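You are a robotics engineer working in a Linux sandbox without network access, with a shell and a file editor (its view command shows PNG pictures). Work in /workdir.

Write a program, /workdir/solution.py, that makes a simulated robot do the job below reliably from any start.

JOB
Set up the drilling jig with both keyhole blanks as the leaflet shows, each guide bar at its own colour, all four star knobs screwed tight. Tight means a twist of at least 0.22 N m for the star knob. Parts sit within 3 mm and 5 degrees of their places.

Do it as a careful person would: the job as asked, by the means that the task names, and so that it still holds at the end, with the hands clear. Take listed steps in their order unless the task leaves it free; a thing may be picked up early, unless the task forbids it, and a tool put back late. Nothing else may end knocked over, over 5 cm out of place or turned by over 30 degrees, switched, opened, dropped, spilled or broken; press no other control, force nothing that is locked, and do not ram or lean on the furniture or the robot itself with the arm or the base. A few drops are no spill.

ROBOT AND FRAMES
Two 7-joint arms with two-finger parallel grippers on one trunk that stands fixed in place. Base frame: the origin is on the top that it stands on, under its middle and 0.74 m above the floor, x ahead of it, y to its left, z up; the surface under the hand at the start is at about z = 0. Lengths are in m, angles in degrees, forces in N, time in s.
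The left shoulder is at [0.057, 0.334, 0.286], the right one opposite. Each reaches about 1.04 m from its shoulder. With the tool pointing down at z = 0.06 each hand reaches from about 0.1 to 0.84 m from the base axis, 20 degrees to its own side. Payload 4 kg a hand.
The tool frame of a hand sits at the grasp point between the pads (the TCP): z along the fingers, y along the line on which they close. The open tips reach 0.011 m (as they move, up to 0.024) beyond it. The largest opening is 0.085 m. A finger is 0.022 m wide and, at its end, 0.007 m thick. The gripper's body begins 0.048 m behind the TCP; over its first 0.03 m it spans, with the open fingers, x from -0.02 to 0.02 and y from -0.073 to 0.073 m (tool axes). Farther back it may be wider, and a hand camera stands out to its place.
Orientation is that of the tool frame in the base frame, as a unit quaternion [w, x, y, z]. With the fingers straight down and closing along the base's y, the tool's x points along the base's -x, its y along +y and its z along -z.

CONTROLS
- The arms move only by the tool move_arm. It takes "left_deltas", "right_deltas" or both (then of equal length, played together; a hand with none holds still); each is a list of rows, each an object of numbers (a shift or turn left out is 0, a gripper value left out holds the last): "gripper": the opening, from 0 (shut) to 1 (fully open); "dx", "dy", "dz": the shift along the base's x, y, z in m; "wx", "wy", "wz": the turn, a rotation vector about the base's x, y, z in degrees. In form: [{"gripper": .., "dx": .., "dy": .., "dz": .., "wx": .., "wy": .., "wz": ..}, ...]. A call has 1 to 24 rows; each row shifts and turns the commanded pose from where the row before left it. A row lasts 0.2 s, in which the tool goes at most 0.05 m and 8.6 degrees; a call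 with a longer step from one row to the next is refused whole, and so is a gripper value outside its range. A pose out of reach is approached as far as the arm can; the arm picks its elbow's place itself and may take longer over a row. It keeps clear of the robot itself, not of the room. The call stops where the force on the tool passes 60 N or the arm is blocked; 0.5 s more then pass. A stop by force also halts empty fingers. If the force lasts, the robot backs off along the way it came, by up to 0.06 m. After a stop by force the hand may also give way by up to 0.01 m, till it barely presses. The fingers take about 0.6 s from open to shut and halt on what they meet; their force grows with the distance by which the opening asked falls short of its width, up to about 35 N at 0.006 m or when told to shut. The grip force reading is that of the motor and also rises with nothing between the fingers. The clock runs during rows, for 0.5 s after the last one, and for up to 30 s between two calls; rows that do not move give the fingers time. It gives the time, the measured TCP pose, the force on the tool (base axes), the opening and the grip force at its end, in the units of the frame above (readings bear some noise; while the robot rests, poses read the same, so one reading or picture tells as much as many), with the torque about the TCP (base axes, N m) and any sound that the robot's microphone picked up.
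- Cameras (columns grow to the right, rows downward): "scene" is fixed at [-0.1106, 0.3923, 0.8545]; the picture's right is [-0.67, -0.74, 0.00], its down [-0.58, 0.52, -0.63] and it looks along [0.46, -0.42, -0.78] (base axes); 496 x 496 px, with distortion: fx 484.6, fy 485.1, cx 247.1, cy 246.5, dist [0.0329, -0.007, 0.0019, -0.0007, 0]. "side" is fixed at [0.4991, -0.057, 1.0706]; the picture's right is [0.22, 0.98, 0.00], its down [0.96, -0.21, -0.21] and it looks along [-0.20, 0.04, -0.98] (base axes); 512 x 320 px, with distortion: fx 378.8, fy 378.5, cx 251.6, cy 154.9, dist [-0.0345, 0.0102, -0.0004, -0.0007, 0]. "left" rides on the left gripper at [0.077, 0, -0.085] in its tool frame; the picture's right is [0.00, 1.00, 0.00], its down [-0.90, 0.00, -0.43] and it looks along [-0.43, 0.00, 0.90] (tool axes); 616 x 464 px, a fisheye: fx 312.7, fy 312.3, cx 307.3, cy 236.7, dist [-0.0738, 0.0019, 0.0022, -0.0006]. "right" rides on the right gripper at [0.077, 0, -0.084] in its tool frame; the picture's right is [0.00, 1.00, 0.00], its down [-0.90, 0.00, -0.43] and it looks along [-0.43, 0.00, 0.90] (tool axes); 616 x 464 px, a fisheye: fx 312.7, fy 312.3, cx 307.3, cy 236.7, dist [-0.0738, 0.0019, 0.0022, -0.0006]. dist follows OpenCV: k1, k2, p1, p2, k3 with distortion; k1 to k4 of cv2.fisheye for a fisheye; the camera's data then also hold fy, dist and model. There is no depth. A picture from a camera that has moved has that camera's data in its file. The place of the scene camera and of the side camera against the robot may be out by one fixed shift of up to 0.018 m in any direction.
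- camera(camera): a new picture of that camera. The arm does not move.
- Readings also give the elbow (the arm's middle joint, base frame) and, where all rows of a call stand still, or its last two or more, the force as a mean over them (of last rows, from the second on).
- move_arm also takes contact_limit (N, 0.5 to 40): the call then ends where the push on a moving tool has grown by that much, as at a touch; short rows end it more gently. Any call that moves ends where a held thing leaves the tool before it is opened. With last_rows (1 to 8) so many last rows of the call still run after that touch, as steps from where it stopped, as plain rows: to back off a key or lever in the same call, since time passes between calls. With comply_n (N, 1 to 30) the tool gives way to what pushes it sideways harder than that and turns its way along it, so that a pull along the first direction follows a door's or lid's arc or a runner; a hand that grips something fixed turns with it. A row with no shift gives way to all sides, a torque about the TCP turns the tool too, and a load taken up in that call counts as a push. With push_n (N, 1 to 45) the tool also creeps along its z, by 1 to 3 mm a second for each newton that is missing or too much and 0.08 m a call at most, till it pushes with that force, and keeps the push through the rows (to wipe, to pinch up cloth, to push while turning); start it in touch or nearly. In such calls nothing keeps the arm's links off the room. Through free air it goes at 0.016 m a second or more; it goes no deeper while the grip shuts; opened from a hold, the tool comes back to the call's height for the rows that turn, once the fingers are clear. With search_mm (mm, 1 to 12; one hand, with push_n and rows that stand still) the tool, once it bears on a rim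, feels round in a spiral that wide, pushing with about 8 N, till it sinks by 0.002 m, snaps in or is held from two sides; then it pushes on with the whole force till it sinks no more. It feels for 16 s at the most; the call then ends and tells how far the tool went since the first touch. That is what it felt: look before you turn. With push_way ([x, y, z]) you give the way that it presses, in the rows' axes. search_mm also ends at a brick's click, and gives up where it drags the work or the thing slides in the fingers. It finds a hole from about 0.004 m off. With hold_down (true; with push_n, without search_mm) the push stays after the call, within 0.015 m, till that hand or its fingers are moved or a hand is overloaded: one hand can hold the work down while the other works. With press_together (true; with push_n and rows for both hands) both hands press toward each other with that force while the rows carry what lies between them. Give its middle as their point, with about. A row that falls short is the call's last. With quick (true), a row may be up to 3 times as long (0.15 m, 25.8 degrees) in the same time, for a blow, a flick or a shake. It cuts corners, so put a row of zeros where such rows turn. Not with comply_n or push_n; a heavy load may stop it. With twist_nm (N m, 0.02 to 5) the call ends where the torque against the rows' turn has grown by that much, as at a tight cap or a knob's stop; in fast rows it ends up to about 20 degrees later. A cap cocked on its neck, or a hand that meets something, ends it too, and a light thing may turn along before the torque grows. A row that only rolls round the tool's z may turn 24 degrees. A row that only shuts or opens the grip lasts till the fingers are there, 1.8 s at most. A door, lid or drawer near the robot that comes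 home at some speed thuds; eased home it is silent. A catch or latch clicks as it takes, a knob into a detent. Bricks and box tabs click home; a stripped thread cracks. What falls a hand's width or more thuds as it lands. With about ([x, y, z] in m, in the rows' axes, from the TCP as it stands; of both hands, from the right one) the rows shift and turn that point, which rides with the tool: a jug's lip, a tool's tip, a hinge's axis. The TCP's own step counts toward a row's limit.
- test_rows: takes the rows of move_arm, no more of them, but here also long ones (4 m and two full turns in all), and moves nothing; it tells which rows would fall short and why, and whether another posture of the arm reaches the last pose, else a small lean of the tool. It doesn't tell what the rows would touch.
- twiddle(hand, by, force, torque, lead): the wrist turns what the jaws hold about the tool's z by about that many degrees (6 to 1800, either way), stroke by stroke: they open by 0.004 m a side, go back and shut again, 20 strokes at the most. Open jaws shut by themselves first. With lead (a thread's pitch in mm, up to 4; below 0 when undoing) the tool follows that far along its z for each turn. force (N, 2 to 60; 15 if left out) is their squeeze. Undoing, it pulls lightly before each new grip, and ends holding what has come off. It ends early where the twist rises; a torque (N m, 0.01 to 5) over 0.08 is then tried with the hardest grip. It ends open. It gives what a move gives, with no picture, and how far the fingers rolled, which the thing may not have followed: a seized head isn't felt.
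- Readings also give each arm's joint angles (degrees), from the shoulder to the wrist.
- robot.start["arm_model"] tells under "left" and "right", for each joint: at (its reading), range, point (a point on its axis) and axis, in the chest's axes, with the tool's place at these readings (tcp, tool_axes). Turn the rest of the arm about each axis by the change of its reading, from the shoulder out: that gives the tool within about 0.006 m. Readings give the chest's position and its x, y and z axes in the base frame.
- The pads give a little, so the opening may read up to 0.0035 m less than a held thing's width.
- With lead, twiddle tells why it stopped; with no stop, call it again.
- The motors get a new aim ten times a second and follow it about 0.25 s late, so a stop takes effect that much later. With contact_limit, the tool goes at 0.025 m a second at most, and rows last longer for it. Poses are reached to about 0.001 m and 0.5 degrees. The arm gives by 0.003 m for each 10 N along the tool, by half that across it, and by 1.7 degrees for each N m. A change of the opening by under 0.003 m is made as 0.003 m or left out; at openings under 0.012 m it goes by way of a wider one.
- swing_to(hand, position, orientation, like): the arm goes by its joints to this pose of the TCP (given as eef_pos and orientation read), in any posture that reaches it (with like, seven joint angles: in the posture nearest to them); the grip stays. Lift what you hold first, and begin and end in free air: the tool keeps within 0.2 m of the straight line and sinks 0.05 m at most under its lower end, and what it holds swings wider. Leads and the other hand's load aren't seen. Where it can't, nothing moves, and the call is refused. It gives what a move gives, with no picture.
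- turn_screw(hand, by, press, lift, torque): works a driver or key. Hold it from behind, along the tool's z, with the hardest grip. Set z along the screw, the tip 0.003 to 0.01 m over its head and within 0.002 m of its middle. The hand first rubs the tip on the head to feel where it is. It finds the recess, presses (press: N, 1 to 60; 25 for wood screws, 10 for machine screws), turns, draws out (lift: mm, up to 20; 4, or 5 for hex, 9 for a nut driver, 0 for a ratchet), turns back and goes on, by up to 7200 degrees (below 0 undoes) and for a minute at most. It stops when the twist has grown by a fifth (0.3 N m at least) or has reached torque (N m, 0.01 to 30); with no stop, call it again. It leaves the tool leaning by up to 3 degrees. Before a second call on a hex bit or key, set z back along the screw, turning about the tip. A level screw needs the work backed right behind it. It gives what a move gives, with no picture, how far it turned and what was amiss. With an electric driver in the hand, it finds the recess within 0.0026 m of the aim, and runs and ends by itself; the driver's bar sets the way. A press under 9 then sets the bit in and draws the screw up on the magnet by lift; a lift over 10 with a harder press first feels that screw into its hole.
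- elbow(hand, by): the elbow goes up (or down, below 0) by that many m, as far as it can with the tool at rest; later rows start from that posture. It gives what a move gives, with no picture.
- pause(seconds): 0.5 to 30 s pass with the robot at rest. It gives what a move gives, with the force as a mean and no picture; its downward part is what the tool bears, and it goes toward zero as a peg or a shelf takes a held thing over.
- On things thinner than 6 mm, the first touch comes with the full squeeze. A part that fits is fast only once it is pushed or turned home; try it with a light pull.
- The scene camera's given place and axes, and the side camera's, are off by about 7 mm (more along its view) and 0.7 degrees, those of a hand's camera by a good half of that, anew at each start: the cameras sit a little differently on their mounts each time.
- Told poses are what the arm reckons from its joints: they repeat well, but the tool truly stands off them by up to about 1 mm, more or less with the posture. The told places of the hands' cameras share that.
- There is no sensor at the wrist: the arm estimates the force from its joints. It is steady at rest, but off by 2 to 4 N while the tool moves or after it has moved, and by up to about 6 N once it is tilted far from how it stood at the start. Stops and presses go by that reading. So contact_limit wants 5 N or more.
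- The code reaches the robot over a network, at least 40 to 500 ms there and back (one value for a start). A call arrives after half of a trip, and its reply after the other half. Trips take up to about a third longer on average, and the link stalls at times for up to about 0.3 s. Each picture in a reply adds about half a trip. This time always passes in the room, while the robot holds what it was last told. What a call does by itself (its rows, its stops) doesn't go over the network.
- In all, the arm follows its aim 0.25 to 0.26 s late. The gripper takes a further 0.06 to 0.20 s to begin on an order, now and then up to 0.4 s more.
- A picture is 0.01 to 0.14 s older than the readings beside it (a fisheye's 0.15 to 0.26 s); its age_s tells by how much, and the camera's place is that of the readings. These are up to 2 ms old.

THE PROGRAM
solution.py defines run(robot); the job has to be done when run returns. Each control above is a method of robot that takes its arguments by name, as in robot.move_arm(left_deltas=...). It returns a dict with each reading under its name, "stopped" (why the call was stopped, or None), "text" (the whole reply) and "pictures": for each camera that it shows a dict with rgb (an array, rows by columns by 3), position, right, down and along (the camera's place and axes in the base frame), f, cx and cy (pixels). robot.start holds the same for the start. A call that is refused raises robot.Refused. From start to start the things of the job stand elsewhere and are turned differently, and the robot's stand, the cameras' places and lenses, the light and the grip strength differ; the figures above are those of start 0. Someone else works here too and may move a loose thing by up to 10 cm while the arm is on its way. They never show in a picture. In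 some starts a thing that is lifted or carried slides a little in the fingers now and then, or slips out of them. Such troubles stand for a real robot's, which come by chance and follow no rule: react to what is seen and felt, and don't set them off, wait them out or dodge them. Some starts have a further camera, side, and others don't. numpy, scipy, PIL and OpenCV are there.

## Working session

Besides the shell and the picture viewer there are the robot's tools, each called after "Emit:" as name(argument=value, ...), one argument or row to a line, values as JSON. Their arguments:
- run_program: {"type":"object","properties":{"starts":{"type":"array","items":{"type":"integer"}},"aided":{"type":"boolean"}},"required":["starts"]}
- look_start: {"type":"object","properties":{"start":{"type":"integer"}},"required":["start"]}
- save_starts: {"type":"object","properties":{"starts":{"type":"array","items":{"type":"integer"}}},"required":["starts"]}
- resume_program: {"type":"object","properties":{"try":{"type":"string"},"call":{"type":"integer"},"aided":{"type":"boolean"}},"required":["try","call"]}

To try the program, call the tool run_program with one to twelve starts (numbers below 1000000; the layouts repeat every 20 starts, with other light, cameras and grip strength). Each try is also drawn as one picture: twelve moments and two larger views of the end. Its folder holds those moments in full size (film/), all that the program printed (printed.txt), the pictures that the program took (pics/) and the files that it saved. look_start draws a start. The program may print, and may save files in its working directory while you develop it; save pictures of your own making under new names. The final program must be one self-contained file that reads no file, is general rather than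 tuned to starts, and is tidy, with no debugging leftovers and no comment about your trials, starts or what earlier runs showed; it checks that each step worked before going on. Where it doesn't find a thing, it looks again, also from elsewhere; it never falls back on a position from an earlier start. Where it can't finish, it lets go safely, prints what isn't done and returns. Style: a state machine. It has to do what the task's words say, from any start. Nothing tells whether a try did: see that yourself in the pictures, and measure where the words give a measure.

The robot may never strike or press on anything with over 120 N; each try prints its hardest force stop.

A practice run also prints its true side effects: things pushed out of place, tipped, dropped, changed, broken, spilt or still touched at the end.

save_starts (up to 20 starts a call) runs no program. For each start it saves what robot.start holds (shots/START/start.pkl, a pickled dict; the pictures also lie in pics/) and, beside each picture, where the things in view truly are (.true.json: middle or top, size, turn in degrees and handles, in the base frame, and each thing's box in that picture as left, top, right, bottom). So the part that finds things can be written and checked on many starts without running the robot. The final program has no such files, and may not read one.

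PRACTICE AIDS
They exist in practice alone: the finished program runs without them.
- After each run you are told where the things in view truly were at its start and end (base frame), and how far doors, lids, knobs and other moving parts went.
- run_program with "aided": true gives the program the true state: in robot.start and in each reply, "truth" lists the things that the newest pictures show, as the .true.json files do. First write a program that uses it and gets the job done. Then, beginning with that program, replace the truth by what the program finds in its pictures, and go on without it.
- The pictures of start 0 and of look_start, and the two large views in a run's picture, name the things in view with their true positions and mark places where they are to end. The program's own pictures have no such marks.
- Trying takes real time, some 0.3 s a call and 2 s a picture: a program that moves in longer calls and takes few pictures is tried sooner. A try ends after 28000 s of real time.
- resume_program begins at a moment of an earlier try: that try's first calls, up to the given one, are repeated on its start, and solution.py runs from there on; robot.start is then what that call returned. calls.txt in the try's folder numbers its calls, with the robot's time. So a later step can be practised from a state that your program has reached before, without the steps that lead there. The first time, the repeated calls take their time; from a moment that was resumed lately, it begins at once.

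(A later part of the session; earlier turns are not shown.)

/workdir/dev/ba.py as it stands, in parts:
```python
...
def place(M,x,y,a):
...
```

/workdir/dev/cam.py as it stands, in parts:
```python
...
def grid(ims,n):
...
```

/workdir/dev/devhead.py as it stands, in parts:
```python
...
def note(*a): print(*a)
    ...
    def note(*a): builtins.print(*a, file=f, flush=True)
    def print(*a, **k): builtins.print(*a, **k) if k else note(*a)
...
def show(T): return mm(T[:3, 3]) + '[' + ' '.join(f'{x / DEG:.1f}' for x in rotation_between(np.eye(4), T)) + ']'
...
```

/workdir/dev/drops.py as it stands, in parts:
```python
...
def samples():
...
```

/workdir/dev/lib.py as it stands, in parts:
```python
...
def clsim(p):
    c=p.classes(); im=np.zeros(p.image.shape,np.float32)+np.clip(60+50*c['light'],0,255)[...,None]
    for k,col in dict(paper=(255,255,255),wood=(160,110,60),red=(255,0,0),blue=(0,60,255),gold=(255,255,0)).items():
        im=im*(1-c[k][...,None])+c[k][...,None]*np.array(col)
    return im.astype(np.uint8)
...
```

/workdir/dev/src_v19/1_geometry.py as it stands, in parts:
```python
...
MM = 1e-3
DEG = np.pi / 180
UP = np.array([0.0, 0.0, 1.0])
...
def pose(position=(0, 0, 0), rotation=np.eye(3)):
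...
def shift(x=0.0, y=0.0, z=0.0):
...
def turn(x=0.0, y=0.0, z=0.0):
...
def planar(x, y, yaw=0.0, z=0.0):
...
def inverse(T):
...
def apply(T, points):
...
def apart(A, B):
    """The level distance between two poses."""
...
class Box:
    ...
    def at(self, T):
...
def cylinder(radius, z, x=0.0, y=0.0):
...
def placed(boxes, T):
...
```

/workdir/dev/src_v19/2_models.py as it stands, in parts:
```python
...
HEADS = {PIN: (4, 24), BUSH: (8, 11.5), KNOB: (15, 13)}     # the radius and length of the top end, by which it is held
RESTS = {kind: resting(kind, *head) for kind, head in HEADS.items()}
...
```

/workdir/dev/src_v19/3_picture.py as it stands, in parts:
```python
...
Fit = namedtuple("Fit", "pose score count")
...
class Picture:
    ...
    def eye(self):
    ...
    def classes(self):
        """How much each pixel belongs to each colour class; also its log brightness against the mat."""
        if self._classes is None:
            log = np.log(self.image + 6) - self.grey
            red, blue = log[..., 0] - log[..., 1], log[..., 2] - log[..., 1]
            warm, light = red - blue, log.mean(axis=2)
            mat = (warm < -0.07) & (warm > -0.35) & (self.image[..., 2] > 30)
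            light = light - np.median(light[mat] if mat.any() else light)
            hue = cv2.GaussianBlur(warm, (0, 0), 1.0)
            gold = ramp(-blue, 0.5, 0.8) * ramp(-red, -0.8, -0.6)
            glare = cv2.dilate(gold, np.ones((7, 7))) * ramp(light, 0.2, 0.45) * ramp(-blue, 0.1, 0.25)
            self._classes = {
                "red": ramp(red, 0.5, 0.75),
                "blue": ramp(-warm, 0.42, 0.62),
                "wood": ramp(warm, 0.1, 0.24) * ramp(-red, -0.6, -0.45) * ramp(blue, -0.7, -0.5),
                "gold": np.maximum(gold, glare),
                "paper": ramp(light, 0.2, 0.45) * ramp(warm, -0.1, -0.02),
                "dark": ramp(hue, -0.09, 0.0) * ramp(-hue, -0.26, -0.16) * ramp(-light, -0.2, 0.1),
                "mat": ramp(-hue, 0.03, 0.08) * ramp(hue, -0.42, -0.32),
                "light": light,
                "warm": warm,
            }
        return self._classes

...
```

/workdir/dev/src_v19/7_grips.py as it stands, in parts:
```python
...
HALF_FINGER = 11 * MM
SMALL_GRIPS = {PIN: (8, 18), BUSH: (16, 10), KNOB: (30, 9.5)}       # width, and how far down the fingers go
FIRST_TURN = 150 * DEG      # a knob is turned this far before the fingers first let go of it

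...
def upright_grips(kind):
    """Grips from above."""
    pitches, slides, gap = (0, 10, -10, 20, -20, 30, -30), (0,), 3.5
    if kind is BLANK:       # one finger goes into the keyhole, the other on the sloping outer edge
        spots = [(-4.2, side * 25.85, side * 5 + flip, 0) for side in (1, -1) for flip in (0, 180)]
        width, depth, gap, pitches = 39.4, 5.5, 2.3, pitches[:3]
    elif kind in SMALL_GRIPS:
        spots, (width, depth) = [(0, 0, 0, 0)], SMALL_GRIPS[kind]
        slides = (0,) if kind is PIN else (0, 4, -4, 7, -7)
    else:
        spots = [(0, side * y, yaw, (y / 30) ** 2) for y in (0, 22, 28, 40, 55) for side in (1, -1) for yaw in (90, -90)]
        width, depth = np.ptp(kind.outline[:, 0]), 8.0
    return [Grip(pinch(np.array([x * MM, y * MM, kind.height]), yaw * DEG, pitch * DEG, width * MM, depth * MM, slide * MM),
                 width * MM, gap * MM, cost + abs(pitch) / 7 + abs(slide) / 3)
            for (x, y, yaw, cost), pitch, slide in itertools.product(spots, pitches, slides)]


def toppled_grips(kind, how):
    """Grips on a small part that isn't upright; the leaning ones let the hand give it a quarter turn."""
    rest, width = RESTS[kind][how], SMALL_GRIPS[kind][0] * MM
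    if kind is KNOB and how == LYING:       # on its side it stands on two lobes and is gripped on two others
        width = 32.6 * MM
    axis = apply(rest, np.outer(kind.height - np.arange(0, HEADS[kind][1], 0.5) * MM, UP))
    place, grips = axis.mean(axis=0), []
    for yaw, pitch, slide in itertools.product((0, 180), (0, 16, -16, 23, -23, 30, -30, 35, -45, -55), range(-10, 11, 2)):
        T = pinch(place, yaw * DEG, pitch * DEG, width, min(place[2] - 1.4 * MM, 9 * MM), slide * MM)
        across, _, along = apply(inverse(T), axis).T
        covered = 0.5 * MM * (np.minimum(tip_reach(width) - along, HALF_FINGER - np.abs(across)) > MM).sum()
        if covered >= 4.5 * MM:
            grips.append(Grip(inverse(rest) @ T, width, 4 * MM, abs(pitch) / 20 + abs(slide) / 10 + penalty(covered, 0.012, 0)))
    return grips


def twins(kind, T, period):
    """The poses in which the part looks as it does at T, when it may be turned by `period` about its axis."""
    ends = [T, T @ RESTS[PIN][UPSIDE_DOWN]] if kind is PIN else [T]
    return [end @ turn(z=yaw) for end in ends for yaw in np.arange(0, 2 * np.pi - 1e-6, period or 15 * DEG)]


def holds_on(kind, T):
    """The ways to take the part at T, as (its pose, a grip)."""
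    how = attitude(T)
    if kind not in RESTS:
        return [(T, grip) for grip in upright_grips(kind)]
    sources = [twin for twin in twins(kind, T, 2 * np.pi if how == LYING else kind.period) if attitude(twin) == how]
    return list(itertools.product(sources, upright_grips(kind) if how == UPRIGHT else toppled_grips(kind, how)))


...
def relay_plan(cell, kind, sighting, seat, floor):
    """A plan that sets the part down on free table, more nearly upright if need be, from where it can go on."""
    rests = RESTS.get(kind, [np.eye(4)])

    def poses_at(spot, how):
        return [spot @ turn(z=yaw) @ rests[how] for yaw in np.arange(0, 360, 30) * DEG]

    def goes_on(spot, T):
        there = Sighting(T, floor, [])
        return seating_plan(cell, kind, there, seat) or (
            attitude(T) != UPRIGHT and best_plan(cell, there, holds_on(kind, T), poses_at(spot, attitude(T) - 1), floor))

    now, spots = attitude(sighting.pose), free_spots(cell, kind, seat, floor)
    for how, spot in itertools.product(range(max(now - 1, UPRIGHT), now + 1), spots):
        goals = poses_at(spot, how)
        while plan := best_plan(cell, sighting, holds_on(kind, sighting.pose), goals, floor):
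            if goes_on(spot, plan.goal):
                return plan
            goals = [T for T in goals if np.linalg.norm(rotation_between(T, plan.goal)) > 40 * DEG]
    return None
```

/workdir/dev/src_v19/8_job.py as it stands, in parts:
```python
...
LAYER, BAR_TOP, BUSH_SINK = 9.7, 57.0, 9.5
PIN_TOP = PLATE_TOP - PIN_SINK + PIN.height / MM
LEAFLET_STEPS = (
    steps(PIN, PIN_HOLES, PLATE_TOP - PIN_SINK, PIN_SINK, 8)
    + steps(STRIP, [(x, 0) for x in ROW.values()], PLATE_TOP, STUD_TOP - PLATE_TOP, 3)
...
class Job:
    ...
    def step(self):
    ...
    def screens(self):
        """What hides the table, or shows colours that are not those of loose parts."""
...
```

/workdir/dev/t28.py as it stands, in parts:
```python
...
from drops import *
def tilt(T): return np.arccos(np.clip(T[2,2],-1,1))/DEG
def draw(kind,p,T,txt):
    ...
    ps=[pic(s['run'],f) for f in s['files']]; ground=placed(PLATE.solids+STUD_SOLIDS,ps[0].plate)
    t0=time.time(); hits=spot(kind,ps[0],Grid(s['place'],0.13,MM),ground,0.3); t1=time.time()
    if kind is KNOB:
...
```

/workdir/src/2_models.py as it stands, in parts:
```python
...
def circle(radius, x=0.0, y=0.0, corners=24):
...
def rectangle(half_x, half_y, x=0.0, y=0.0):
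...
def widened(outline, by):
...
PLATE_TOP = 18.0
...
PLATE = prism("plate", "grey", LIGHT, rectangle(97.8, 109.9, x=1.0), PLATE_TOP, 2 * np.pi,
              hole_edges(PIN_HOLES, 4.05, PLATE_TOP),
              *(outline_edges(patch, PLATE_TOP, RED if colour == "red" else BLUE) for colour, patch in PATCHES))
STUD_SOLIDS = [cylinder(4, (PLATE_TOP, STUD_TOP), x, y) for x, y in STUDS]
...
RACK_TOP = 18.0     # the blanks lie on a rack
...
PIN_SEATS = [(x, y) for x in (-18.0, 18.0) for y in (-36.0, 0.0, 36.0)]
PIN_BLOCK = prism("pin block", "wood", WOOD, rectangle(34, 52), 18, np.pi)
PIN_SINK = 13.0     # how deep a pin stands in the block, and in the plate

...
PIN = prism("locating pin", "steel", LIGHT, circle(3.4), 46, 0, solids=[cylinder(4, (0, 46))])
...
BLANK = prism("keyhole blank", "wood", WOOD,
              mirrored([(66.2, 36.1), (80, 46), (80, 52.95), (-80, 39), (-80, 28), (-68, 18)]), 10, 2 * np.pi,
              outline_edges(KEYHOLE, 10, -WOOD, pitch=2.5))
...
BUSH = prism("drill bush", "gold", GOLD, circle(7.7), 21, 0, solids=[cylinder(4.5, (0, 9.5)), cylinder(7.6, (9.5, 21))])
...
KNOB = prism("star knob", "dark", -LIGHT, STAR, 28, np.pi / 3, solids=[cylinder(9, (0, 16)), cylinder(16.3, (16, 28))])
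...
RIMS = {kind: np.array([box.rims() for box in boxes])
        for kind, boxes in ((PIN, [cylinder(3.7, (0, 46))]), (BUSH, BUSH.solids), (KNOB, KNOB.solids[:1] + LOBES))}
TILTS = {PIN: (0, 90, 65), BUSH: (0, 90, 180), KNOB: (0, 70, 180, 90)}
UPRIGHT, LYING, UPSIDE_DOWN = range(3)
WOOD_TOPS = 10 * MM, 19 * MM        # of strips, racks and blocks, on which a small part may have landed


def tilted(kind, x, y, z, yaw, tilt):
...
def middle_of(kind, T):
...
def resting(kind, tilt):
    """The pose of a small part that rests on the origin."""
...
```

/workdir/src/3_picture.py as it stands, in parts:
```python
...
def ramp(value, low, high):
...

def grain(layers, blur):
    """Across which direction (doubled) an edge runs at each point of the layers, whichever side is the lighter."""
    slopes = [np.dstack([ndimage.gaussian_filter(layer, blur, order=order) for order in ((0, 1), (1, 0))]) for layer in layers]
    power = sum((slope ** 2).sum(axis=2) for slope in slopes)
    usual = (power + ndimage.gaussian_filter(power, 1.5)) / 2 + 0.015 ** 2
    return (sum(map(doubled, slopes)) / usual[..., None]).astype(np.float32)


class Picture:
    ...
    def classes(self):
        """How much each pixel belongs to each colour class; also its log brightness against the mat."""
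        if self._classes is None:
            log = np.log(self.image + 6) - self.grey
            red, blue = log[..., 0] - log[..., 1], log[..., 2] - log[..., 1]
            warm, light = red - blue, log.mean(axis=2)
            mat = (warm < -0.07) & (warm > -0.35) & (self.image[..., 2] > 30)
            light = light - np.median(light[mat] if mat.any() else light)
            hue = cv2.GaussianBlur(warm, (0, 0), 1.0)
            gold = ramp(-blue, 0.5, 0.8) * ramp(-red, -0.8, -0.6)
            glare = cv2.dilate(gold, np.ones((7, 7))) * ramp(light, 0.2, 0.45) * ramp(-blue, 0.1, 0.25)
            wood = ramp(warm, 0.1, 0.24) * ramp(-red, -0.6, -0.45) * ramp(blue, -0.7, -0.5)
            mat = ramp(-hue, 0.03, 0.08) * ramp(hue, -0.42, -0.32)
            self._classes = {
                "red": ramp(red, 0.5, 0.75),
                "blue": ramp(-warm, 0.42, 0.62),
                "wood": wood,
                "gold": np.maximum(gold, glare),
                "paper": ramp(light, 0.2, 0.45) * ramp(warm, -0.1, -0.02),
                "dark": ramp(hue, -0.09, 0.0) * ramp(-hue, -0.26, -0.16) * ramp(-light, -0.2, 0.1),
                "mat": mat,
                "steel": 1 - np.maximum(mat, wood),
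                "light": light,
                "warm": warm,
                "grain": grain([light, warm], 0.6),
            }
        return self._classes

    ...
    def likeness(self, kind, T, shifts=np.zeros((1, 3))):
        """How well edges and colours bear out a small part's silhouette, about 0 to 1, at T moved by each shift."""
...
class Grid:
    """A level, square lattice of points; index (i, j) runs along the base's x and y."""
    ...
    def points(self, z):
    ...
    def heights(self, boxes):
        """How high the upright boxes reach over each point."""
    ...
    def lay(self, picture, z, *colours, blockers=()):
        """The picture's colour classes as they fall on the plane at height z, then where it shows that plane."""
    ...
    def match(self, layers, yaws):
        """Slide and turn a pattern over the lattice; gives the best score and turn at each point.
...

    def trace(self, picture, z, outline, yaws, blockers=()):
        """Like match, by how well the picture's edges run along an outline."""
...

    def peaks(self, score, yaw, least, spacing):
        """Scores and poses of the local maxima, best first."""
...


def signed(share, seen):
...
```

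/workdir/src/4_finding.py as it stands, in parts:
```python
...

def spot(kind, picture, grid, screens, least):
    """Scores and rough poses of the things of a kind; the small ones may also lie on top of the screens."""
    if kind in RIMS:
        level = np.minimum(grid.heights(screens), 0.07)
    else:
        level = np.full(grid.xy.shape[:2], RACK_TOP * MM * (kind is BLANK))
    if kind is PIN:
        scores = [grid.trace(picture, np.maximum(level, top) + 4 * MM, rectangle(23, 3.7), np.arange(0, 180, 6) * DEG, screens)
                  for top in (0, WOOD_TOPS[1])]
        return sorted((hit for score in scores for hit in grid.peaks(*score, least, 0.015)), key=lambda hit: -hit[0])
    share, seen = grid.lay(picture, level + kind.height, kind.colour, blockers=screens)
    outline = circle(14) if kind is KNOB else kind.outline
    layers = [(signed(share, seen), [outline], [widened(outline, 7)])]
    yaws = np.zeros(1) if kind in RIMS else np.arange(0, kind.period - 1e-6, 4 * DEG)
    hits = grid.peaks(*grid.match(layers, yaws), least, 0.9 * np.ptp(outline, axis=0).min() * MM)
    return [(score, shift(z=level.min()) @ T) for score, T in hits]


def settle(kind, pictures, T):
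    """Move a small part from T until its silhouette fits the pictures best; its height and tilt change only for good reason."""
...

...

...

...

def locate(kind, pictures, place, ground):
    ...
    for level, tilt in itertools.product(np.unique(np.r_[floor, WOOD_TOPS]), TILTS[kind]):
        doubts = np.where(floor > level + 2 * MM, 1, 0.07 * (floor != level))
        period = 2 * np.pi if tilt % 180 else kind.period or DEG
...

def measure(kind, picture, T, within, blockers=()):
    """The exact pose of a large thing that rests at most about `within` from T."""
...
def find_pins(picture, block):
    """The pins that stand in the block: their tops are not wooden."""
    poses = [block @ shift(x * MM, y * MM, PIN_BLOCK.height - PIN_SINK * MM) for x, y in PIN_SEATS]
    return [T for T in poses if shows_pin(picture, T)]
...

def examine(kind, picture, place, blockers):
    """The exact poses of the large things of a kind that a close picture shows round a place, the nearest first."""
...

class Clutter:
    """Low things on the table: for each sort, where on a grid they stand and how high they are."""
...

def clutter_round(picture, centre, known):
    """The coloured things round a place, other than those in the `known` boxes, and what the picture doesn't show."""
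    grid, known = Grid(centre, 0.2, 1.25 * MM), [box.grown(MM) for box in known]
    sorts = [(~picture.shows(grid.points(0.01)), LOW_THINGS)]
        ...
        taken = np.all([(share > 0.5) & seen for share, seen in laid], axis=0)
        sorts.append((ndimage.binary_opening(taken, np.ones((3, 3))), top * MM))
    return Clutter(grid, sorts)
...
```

View /tmp/a.png

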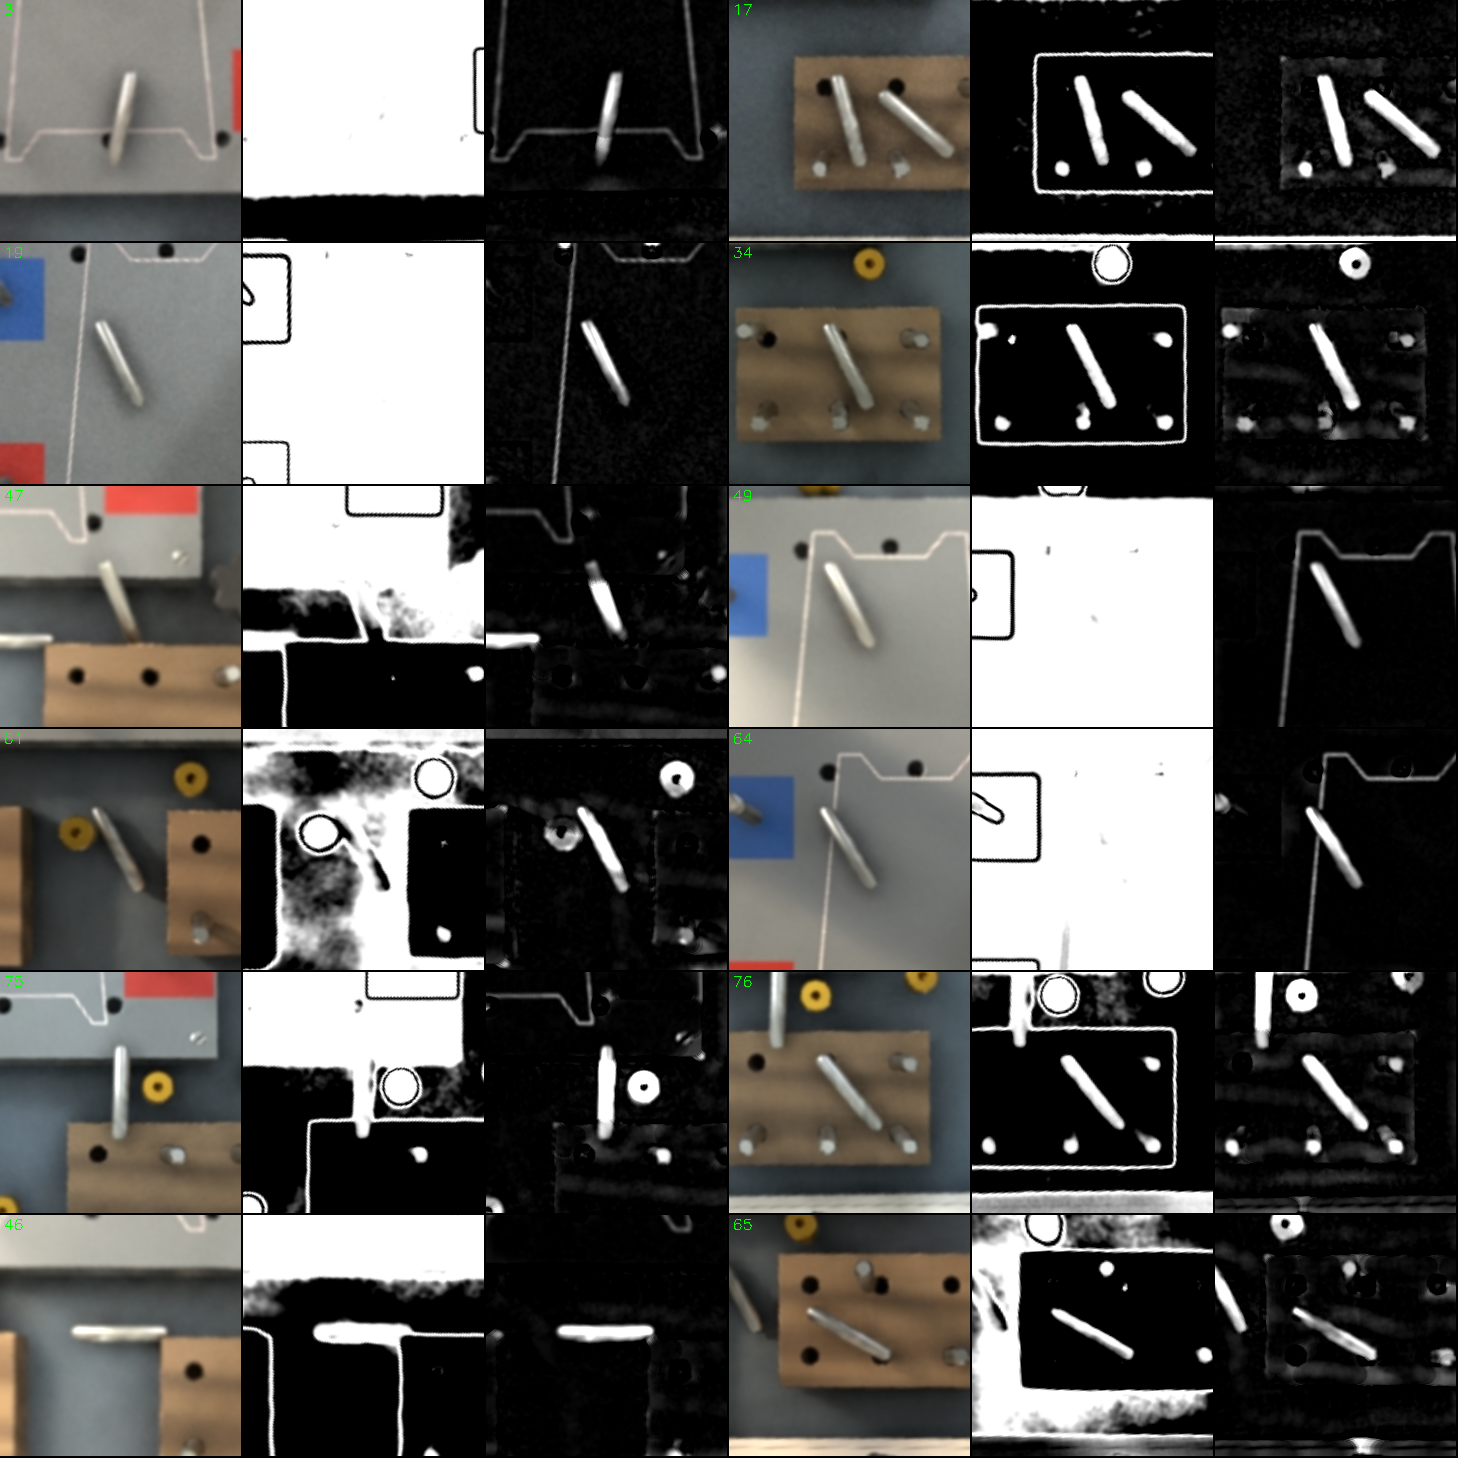

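```bash
cd /workdir; python3 - <<'E'
import sys; sys.path.insert(0,'dev'); from sub import sub
sub('3','''            wood = ramp(warm, 0.1, 0.24) * ramp(-red, -0.6, -0.45) * ramp(blue, -0.7, -0.5)
            mat = ramp(-hue, 0.03, 0.08) * ramp(hue, -0.42, -0.32)
''','''            ridge = cv2.morphologyEx(log[..., 2], cv2.MORPH_TOPHAT, cv2.getStructuringElement(cv2.MORPH_ELLIPSE, (19, 19)))
''')
sub('3','''"wood": wood,''','''"wood": ramp(warm, 0.1, 0.24) * ramp(-red, -0.6, -0.45) * ramp(blue, -0.7, -0.5),''')
sub('3','''                "mat": mat,
                "steel": 1 - np.maximum(mat, wood),
                "light": light,
                "warm": warm,
                "grain": grain([light, warm], 0.6),
''','''                "mat": ramp(-hue, 0.03, 0.08) * ramp(hue, -0.42, -0.32),
                "steel": ramp(ridge, 0.1, 0.25) * (1 - gold),
                "grain": grain([light, warm]),
''')
sub('3','def grain(layers, blur):','def grain(layers):')
sub('3','gaussian_filter(layer, blur, order=order)','gaussian_filter(layer, 0.6, order=order)')
sub('3','"""How much each pixel belongs to each colour class; also its log brightness against the mat."""','"""How much each pixel belongs to each colour class; also the grain of the picture."""')
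s=open('src/3_picture.py').read()
a=s.index('    def trace(self'); b=s.index('    def peaks(')
open('src/3_picture.py','w').write(s[:a]+s[b:])
s=open('src/4_finding.py').read()
a=s.index('def spot(kind'); b=s.index('def settle(')
s=s[:a]+'''def spot(kind, picture, grid, screens, least):
    """Scores and rough poses of the things of a kind; small ones are also sought on top of the screens."""
    level = RACK_TOP * MM * (kind is BLANK)
    outline, z, period = kind.outline, level + kind.height, kind.period
    if kind in RIMS:
        outline, z, period = SMALL_MARKS[kind]
        z = z + np.minimum(grid.heights(screens), 0.07)
    share, seen = grid.lay(picture, z, kind.colour, blockers=screens)
    layers = [(signed(share, seen), [outline], [widened(outline, 7)])]
    hits = grid.peaks(*grid.match(layers, np.arange(0, period or DEG, 4 * DEG)), least,
                      max(0.012, 0.9 * np.ptp(outline, axis=0).min() * MM))
    return [(score, shift(z=level) @ T) for score, T in hits]


'''+s[b:]
open('src/4_finding.py','w').write(s)
sub('2','''UPRIGHT, LYING, UPSIDE_DOWN = range(3)
''','''UPRIGHT, LYING, UPSIDE_DOWN = range(3)
# The patch of colour by which each is first spotted: its outline, height and period.
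SMALL_MARKS = {PIN: (rectangle(21, 2.2), 0.012, np.pi), BUSH: (BUSH.outline, 0.018, 0), KNOB: (circle(14), 0.024, 0)}
''')
sub('4',"doubts = np.where(floor > level + 2 * MM, 1, 0.07 * (floor != level))","doubts = np.where(floor > level + 2 * MM, 1, 0.07 * (floor < level - 2 * MM) + 0.04 * (tilt == 65))")
sub('dev/lib.py',"np.clip(60+50*c['light'],0,255)[...,None]","60")
sub('dev/t28.py',"    t0=time.time(); hits=","""    if kind is PIN:
        ground+=[b.at(T) for T in examine(PIN_BLOCK,ps[0],s['place'],ground) for b in PIN_BLOCK.solids]
    t0=time.time(); hits=""")
sub('dev/t28.py',"def tilt(T)","def note(*a): pass\nimport lib; lib.note=note\ndef tilt(T)")
sub('2','rectangle(34, 52), 18, np.pi)','rectangle(34, 52), 18.7, np.pi)')
sub('4','PIN_BLOCK.height - PIN_SINK * MM)','PIN_FOOT * MM)')
sub('2',"PIN_SINK = 13.0     # how deep a pin stands in the block, and in the plate","PIN_FOOT = 5.0      # how far above the table a pin stands, in the block and in the plate")
E
export OMP_NUM_THREADS=1; python3 dev/t28.py pin
```

```text
Traceback (most recent call last):
  File "/workdir/dev/t28.py", line 2, in <module>
    from drops import *
  File "/workdir/dev/drops.py", line 2, in <module>
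    from lib import *
  File "/workdir/dev/lib.py", line 5, in <module>
    exec(''.join(open(f).read() for f in sorted(glob.glob('src/*.py'))))
    ~~~~^^^^^^^^^^^^^^^^^^^^^^^^^^^^^^^^^^^^^^^^^^^^^^^^^^^^^^^^^^^^^^^^
  File "<string>", line 1414, in <module>
NameError: name 'PIN_SINK' is not defined
```

```bash
cd /workdir; python3 - <<'E'
import sys; sys.path.insert(0,'dev'); from sub import sub
# ---- finding
s=open('src/4_finding.py').read()
a=s.index('def settle('); b=s.index('def measure(kind')
s=s[:a]+'''def likeness(kind, pictures, T, shifts=np.zeros((1, 3))):
    return np.mean([picture.likeness(kind, T, shifts) for picture in pictures], axis=0)


def settle(kind, pictures, T):
    """Move a small part from T until it fits the pictures best; its height and tilt change only where several ask for it."""
    shifts = Grid((0, 0), 5 * MM, 0.6 * MM).points(0.0).reshape(-1, 3)
    T = shift(*shifts[likeness(kind, pictures, T, shifts).argmax()]) @ T
    middle, hinge = shift(*middle_of(kind, T)), np.cross(UP, T[:3, 2])

    def moved(step):
        x, y, spin, z, tip = step * MM / [1, 1, kind.height / 2, 1, kind.height / 2]
        return shift(x, y, z) @ middle @ turn(z=spin) @ turn(*tip * hinge) @ inverse(middle) @ T

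    def gain(step):
        return likeness(kind, pictures, moved(step))[0] - np.minimum(0.025 * np.abs(step[3:]), 0.08).sum()

    axes, best = np.eye(5)[:5 if len(pictures) > 1 else 3], np.zeros(5)
    score = gain(best)
    for size in (1.5, 0.7, 0.3):
        for _ in range(6):
            before = score
            for move in np.vstack([axes, -axes]) * size:
                if (better := gain(best + move)) > score:
                    best, score = best + move, better
            if score == before:
                break
    return Fit(moved(best), float(score), len(pictures))


def locate(kind, pictures, place, ground):
    """The pose near a place in which a small part fits the pictures best; it rests on the table, the ground boxes or wood."""
    grid, guesses = Grid(place, 0.014, 1.2 * MM), []
    floor, shifts = grid.heights(ground).ravel(), (grid.points(0.0) - np.r_[place[:2], 0]).reshape(-1, 3)
    for level, tilt in itertools.product(np.unique(np.r_[floor, WOOD_TOPS]), TILTS[kind]):
        doubts = np.where(floor > level + 2 * MM, 1, 0.07 * (floor < level - 2 * MM) + 0.04 * (tilt == LEANING))
        period = 2 * np.pi if tilt % 180 else kind.period or DEG
        poses = [planar(*place[:2], yaw, level) @ resting(kind, tilt) for yaw in np.arange(0, period, 5 * MM / kind.height)]
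        if doubts.min() < 1:
            scores = np.array([likeness(kind, pictures, T, shifts) - doubts for T in poses])
            i, j = np.unravel_index(scores.argmax(), scores.shape)
            guesses.append((scores[i, j], doubts[j], shift(*shifts[j]) @ poses[i]))
            if len(pictures) == 1 and scores[i, j] > 0.8:       # one picture can tell no more than that
                break
    fits = [(settle(kind, pictures, T), doubt) for _, doubt, T in sorted(guesses, key=lambda guess: -guess[0])[:4]]
    return max((fit._replace(score=fit.score - doubt) for fit, doubt in fits), key=lambda fit: fit.score)


'''+s[b:]
a=s.index('def examine('); b=s.index('class Clutter')
s=s[:a]+'''def examine(kind, picture, place, screens, within=0.15):
    """The exact poses of the things of a kind that a close picture shows round a place, the nearest first."""
    small = kind in RIMS
    grid = Grid(place, within + 0.02, MM) if small else Grid(place, within + 0.07, 2 * MM)
    hits = [T for _, T in spot(kind, picture, grid, screens, LEAST_PATCH.get(kind, 0.55))[:8]]
    hits = sorted(hits, key=lambda T: apart(T, pose(place)))
    for T in hits + [pose(place)] * (kind is PIN):      # a pin that stands on end shows no bar
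        if small:
            fit = locate(kind, [picture], T[:3, 3], screens)
        else:
            fit = max((measure(kind, picture, T @ turn(z=yaw), 6 * MM, screens) for yaw in (0, np.pi)), key=lambda fit: fit.score)
        if kind is not KNOB or within > 0.1: note(f"   {kind.name} {show(fit.pose)} {fit.score:.2f} {fit.count}")  # DEV
        if fit.score > 0.58 and (small or fit.count > 0.25 * len(kind.edges.points)):
            yield fit.pose


'''+s[b:]
open('src/4_finding.py','w').write(s)
sub('4','''def clutter_round(picture, centre, known):
    """The coloured things round a place, other than those in the `known` boxes, and what the picture doesn't show."""
''','''def clutter_round(picture, centre, known, level=0.0):
    """The coloured things round a place, other than those in the `known` boxes, and what the picture doesn't show.

    A `level` above the table is that of the wood on which something lies there.
    """
''')
sub('4',"np.ones((3, 3))), top * MM))","np.ones((3, 3))), level if colour == \"wood\" and level > 5 * MM else top * MM))")
sub('2',"TILTS = {PIN: (0, 90, 65),","LEANING = 65\nTILTS = {PIN: (0, 90, LEANING),")
sub('2',"KNOB: (circle(14), 0.024, 0)}\n","KNOB: (circle(14), 0.024, 0)}\nLEAST_PATCH = {PIN: 0.45, BUSH: 0.4, KNOB: 0.3}\n")
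# ---- grips
sub('7',"SMALL_GRIPS = {PIN: (8, 18), BUSH: (16, 10), KNOB: (30, 9.5)}       # width, and how far down the fingers go",
 "SMALL_GRIPS = {PIN: (8, 18), BUSH: (16, 10), KNOB: (30, 9.5)}       # width, and how far down the fingers go\nHEADS = {PIN: 24, BUSH: 11.5, KNOB: 12}     # the length of the end by which each may be held")
sub('7','''        spots = [(-4.2, side * 25.85,''','''        spots = [(-4.2, side * 27.5,''')
sub('7',"39.4, 5.5, 2.3,","36.0, 5.5, 4.2,")
sub('7','''    rest, width = RESTS[kind][how], SMALL_GRIPS[kind][0] * MM
    if kind is KNOB and how == LYING:       # on its side it stands on two lobes and is gripped on two others
        width = 32.6 * MM
    axis = apply(rest, np.outer(kind.height - np.arange(0, HEADS[kind][1], 0.5) * MM, UP))
''','''    rest = resting(kind, TILTS[kind][how])
    width = np.ptp(apply(rest, RIMS[kind])[..., 1]) + 0.5 * MM
    axis = apply(rest, np.outer(kind.height - np.arange(0, HEADS[kind], 0.5) * MM, UP))
''')
sub('7',"T @ RESTS[PIN][UPSIDE_DOWN]]","T @ shift(z=kind.height) @ turn(x=np.pi)]")
sub('7',"if kind not in RESTS:","if kind not in RIMS:")
sub('7',"    rests = RESTS.get(kind, [np.eye(4)])\n","    rests = [resting(kind, tilt) for tilt in TILTS[kind]] if kind in RIMS else [np.eye(4)]\n")
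sub('7',"[spot @ turn(z=yaw) @ rests[how] for yaw in np.arange(0, 360, 30) * DEG]","[spot @ turn(z=yaw) @ rests[how] for yaw in np.arange(0, 360, 30) * DEG]")
E
python3 - <<'E'
s=open('/workdir/src/8_job.py').read()
s=s.replace('PIN_TOP = PLATE_TOP - PIN_SINK + PIN.height / MM','PIN_TOP = PIN_FOOT + PIN.height / MM').replace('PLATE_TOP - PIN_SINK, PIN_SINK, 8)','PIN_FOOT, PLATE_TOP - PIN_FOOT, 8)')
open('/workdir/src/8_job.py','w').write(s)
E
cat > dev/t30.py <<'E'
# the whole single-view search on the drop pictures: which candidates pass, in order
import sys;sys.path.insert(0,'dev')
from t28 import *
A=samples()
for i,s in enumerate(A):
    kind=s['kind']
    if sys.argv[1] not in kind.name or i in (0,6): continue
    p=pic(s['run'],s['files'][0]); ground=placed(PLATE.solids+STUD_SOLIDS,p.plate)
    tr=[t for t in s['all'] if t['name']==kind.name]
    if kind is PIN:
        ground+=[b.at(T) for T in list(examine(PIN_BLOCK,p,s['place'],ground))[:1] for b in PIN_BLOCK.solids]
        ground+=[cylinder(4,(5,51)).at(shift(*t['centre'][:2])) for t in tr if t['tilt']<3 and abs(t['centre'][2]-0.028)<0.002]
    out=[]
    for sc,T in spot(kind,p,Grid(s['place'],0.17,MM),ground,0.3)[:7]:
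        f=locate(kind,[p],T[:3,3],ground); d=min([np.linalg.norm(np.array(t['centre'][:2])-middle_of(kind,f.pose)[:2]) for t in tr]+[9])
        out.append(f"{'*' if d<0.012 else ''}{sc:.2f}/{f.score:.2f}")
    print(i,s['where'],s['truth'] and s['truth']['tilt'],' '.join(out),flush=True)
E
export OMP_NUM_THREADS=1; (python3 dev/t28.py pin > /tmp/o1 2>&1 & python3 dev/t30.py pin > /tmp/o2 2>&1; wait); cat /tmp/o1 /tmp/o2
```

```text
1 near hit [] 0.00/22 best 0.62 | one 0.91 t0 l18 | 3 0.79 err [-0.8 0.5 -0.7] level 18.3 tilt 0/0 0.3 4.6s
2 mat hit [0] 0.88/3 best 0.88 | one 0.91 t90 l0 | 3 0.89 err [-1.6 0.1 -0.3] level 0.0 tilt 90/90 0.3 4.1s
3 plate hit [0] 0.88/22 best 0.88 | one 0.91 t90 l18 | 3 0.87 err [-1.3 1.3 0.7] level 19.0 tilt 90/90 0.3 2.4s
4 near hit [0] 0.81/42 best 0.81 | one 1.10 t90 l0 | 3 1.10 err [-0.1 0.3 -0.3] level 0.0 tilt 90/90 0.3 3.6s
16 near hit [0] 0.75/28 best 0.75 | one 1.06 t90 l18 | 3 1.06 err [0.1 -0.7 0.0] level 19.3 tilt 90/90 0.4 2.7s
17 near hit [1] 0.73/28 best 0.79 | one 1.02 t90 l18 | 3 1.03 err [0.4 -0.6 -0.3] level 19.0 tilt 90/90 0.3 2.6s
18 mat hit [] 0.00/2 best 0.35 | one 0.72 t0 l0 | 3 0.74 err [0.2 -1.3 -0.1] level -0.1 tilt 0/0 0.3 4.3s
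19 plate hit [0] 0.88/32 best 0.88 | one 0.85 t90 l18 | 3 0.85 err [0.0 0.0 -0.3] level 18.0 tilt 90/90 0.3 2.5s
20 near hit [9] 0.40/19 best 0.76 | one 0.92 t0 l18 | 3 0.90 err [-17.4 1.1 -18.3] level 20.0 tilt 90/0 0.3 2.5s
33 near hit [] 0.00/25 best 0.62 | one 0.92 t0 l18 | 3 0.82 err [0.7 -0.5 -0.0] level 19.0 tilt 0/0 0.3 5.0s
34 near hit [0] 0.83/25 best 0.83 | one 1.01 t90 l18 | 3 0.97 err [1.2 -0.4 -0.3] level 19.0 tilt 90/90 0.3 2.6s
46 near hit [0] 0.79/21 best 0.79 | one 0.99 t90 l0 | 3 0.96 err [-0.7 -0.4 -0.3] level 0.0 tilt 90/90 0.3 4.4s
47 near hit [2] 0.60/12 best 0.78 | one 0.71 t90 l0 | 3 0.67 err [0.5 0.2 -0.6] level -2.9 tilt 55/121 0.3 3.6s
48 mat hit [1] 0.72/8 best 0.73 | one 0.88 t90 l0 | 3 0.83 err [-0.6 0.4 0.4] level 0.4 tilt 91/90 0.3 4.2s
49 plate hit [0] 0.90/22 best 0.90 | one 0.93 t90 l18 | 3 0.91 err [-0.9 0.4 -0.3] level 17.7 tilt 91/90 0.4 2.9s
50 near hit [0] 0.82/27 best 0.82 | one 1.03 t90 l19 | 3 0.96 err [-0.1 0.5 1.3] level 20.6 tilt 90/90 0.3 2.7s
61 near hit [0] 0.81/41 best 0.81 | one 0.97 t90 l0 | 3 0.90 err [0.0 -0.8 0.1] level 0.4 tilt 90/90 0.3 4.0s
62 near hit [] 0.00/29 best 0.85 | one 0.79 t0 l19 | 3 0.78 err [0.1 -0.7 -0.0] level 19.0 tilt 0/0 0.4 3.0s
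63 mat hit [] 0.00/5 best 0.32 | one 0.85 t0 l0 | 3 0.72 err [-0.5 -1.1 0.0] level 0.0 tilt 0/0 0.3 3.8s
64 plate hit [0] 0.85/24 best 0.85 | one 0.82 t90 l19 | 3 0.85 err [-0.7 -0.3 -0.3] level 18.0 tilt 90/90 0.3 2.6s
65 near hit [1] 0.77/32 best 0.80 | one 0.98 t90 l18 | 3 0.94 err [-0.4 -0.6 0.1] level 19.4 tilt 90/90 0.3 2.5s
75 near hit [0] 0.69/15 best 0.69 | one 0.87 t65 l0 | 3 0.90 err [0.3 0.3 -0.3] level 19.0 tilt 90/91 0.3 4.2s
76 near hit [0] 0.80/21 best 0.80 | one 1.01 t90 l19 | 3 0.98 err [-0.1 -0.4 -0.3] level 19.0 tilt 90/90 0.3 2.6s
1 near 0 0.62/0.71 0.61/0.46 0.56/0.68 0.55/0.64 0.55/0.82 0.54/0.71 0.53/0.63
2 mat 90 *0.88/0.90 0.38/0.63 0.32/0.41 0.31/0.48
3 plate 90 *0.88/0.88 0.64/0.67 0.57/0.67 0.54/0.50 0.52/0.65 0.51/0.73 0.49/0.55
4 near 90 *0.87/0.97 *0.81/1.11 0.66/0.81 0.64/0.93 0.61/0.81 *0.60/0.92 0.59/0.51
16 near 90 *0.75/1.08 0.65/0.70 0.63/0.67 0.58/0.87 0.58/0.71 0.57/0.70 0.53/0.67
17 near 90 *0.79/1.08 *0.73/1.06 *0.65/1.06 0.60/0.69 0.58/0.71 0.57/0.71 0.55/0.85
18 mat 0 0.46/0.47 0.45/0.56 0.44/0.43 0.35/0.37 0.35/0.48 0.33/0.47 0.31/0.48
19 plate 90 *0.88/0.88 0.65/0.67 0.62/0.63 0.58/0.66 0.56/0.69 0.50/0.52 0.43/0.36
20 near 0 *0.76/1.02 *0.72/1.09 0.66/0.76 0.65/0.50 0.63/0.70 0.62/0.76 0.61/0.75
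33 near 0 0.62/0.74 0.58/0.68 0.56/0.72 0.56/0.88 0.51/0.68 0.51/0.48 0.49/0.69
34 near 90 *0.82/1.05 0.64/0.77 0.54/0.74 0.54/0.53 0.51/0.82 0.51/0.72 0.51/0.76
46 near 90 *0.79/0.97 0.66/0.70 0.63/0.89 0.62/0.90 0.58/0.47 0.57/0.62 0.56/0.69
47 near 121 *0.78/0.97 0.71/0.49 0.70/0.73 0.64/0.92 *0.60/0.84 0.56/0.71 0.55/0.76
48 mat 90 0.77/0.64 0.73/0.75 *0.72/0.86 0.65/0.73 0.58/0.76 0.56/0.76 0.55/0.80
49 plate 90 *0.90/0.95 *0.65/1.02 0.61/0.65 0.59/0.65 *0.51/0.62 0.51/0.63 0.50/0.77
50 near 90 *0.82/1.07 *0.78/0.96 0.69/0.65 0.68/0.46 0.61/0.54 0.59/0.70 *0.56/0.84
61 near 90 *0.81/0.99 0.65/0.70 0.61/0.72 0.60/0.72 0.59/0.85 0.58/0.48 0.53/0.62
62 near 0 *0.85/0.99 0.69/0.78 0.65/0.74 0.59/0.56 0.54/0.83 0.54/0.74 0.51/0.70
63 mat 0 0.43/0.46 0.41/0.44 0.41/0.45 0.38/0.43 0.33/0.55 0.32/0.59 0.32/0.43
64 plate 90 *0.85/0.85 0.59/0.43 0.58/0.68 0.55/0.69 0.55/0.57 0.55/0.69 0.52/0.55
65 near 90 *0.80/0.97 *0.77/0.97 0.71/0.49 0.67/0.73 0.65/0.78 0.64/0.76 0.63/0.77
75 near 91 *0.69/0.94 0.68/0.74 0.63/0.88 0.61/0.75 0.54/0.48 0.53/0.76 0.53/0.86
76 near 90 *0.80/1.05 0.69/0.55 0.66/0.78 *0.66/0.94 0.59/0.71 0.54/0.75 0.53/0.65
```

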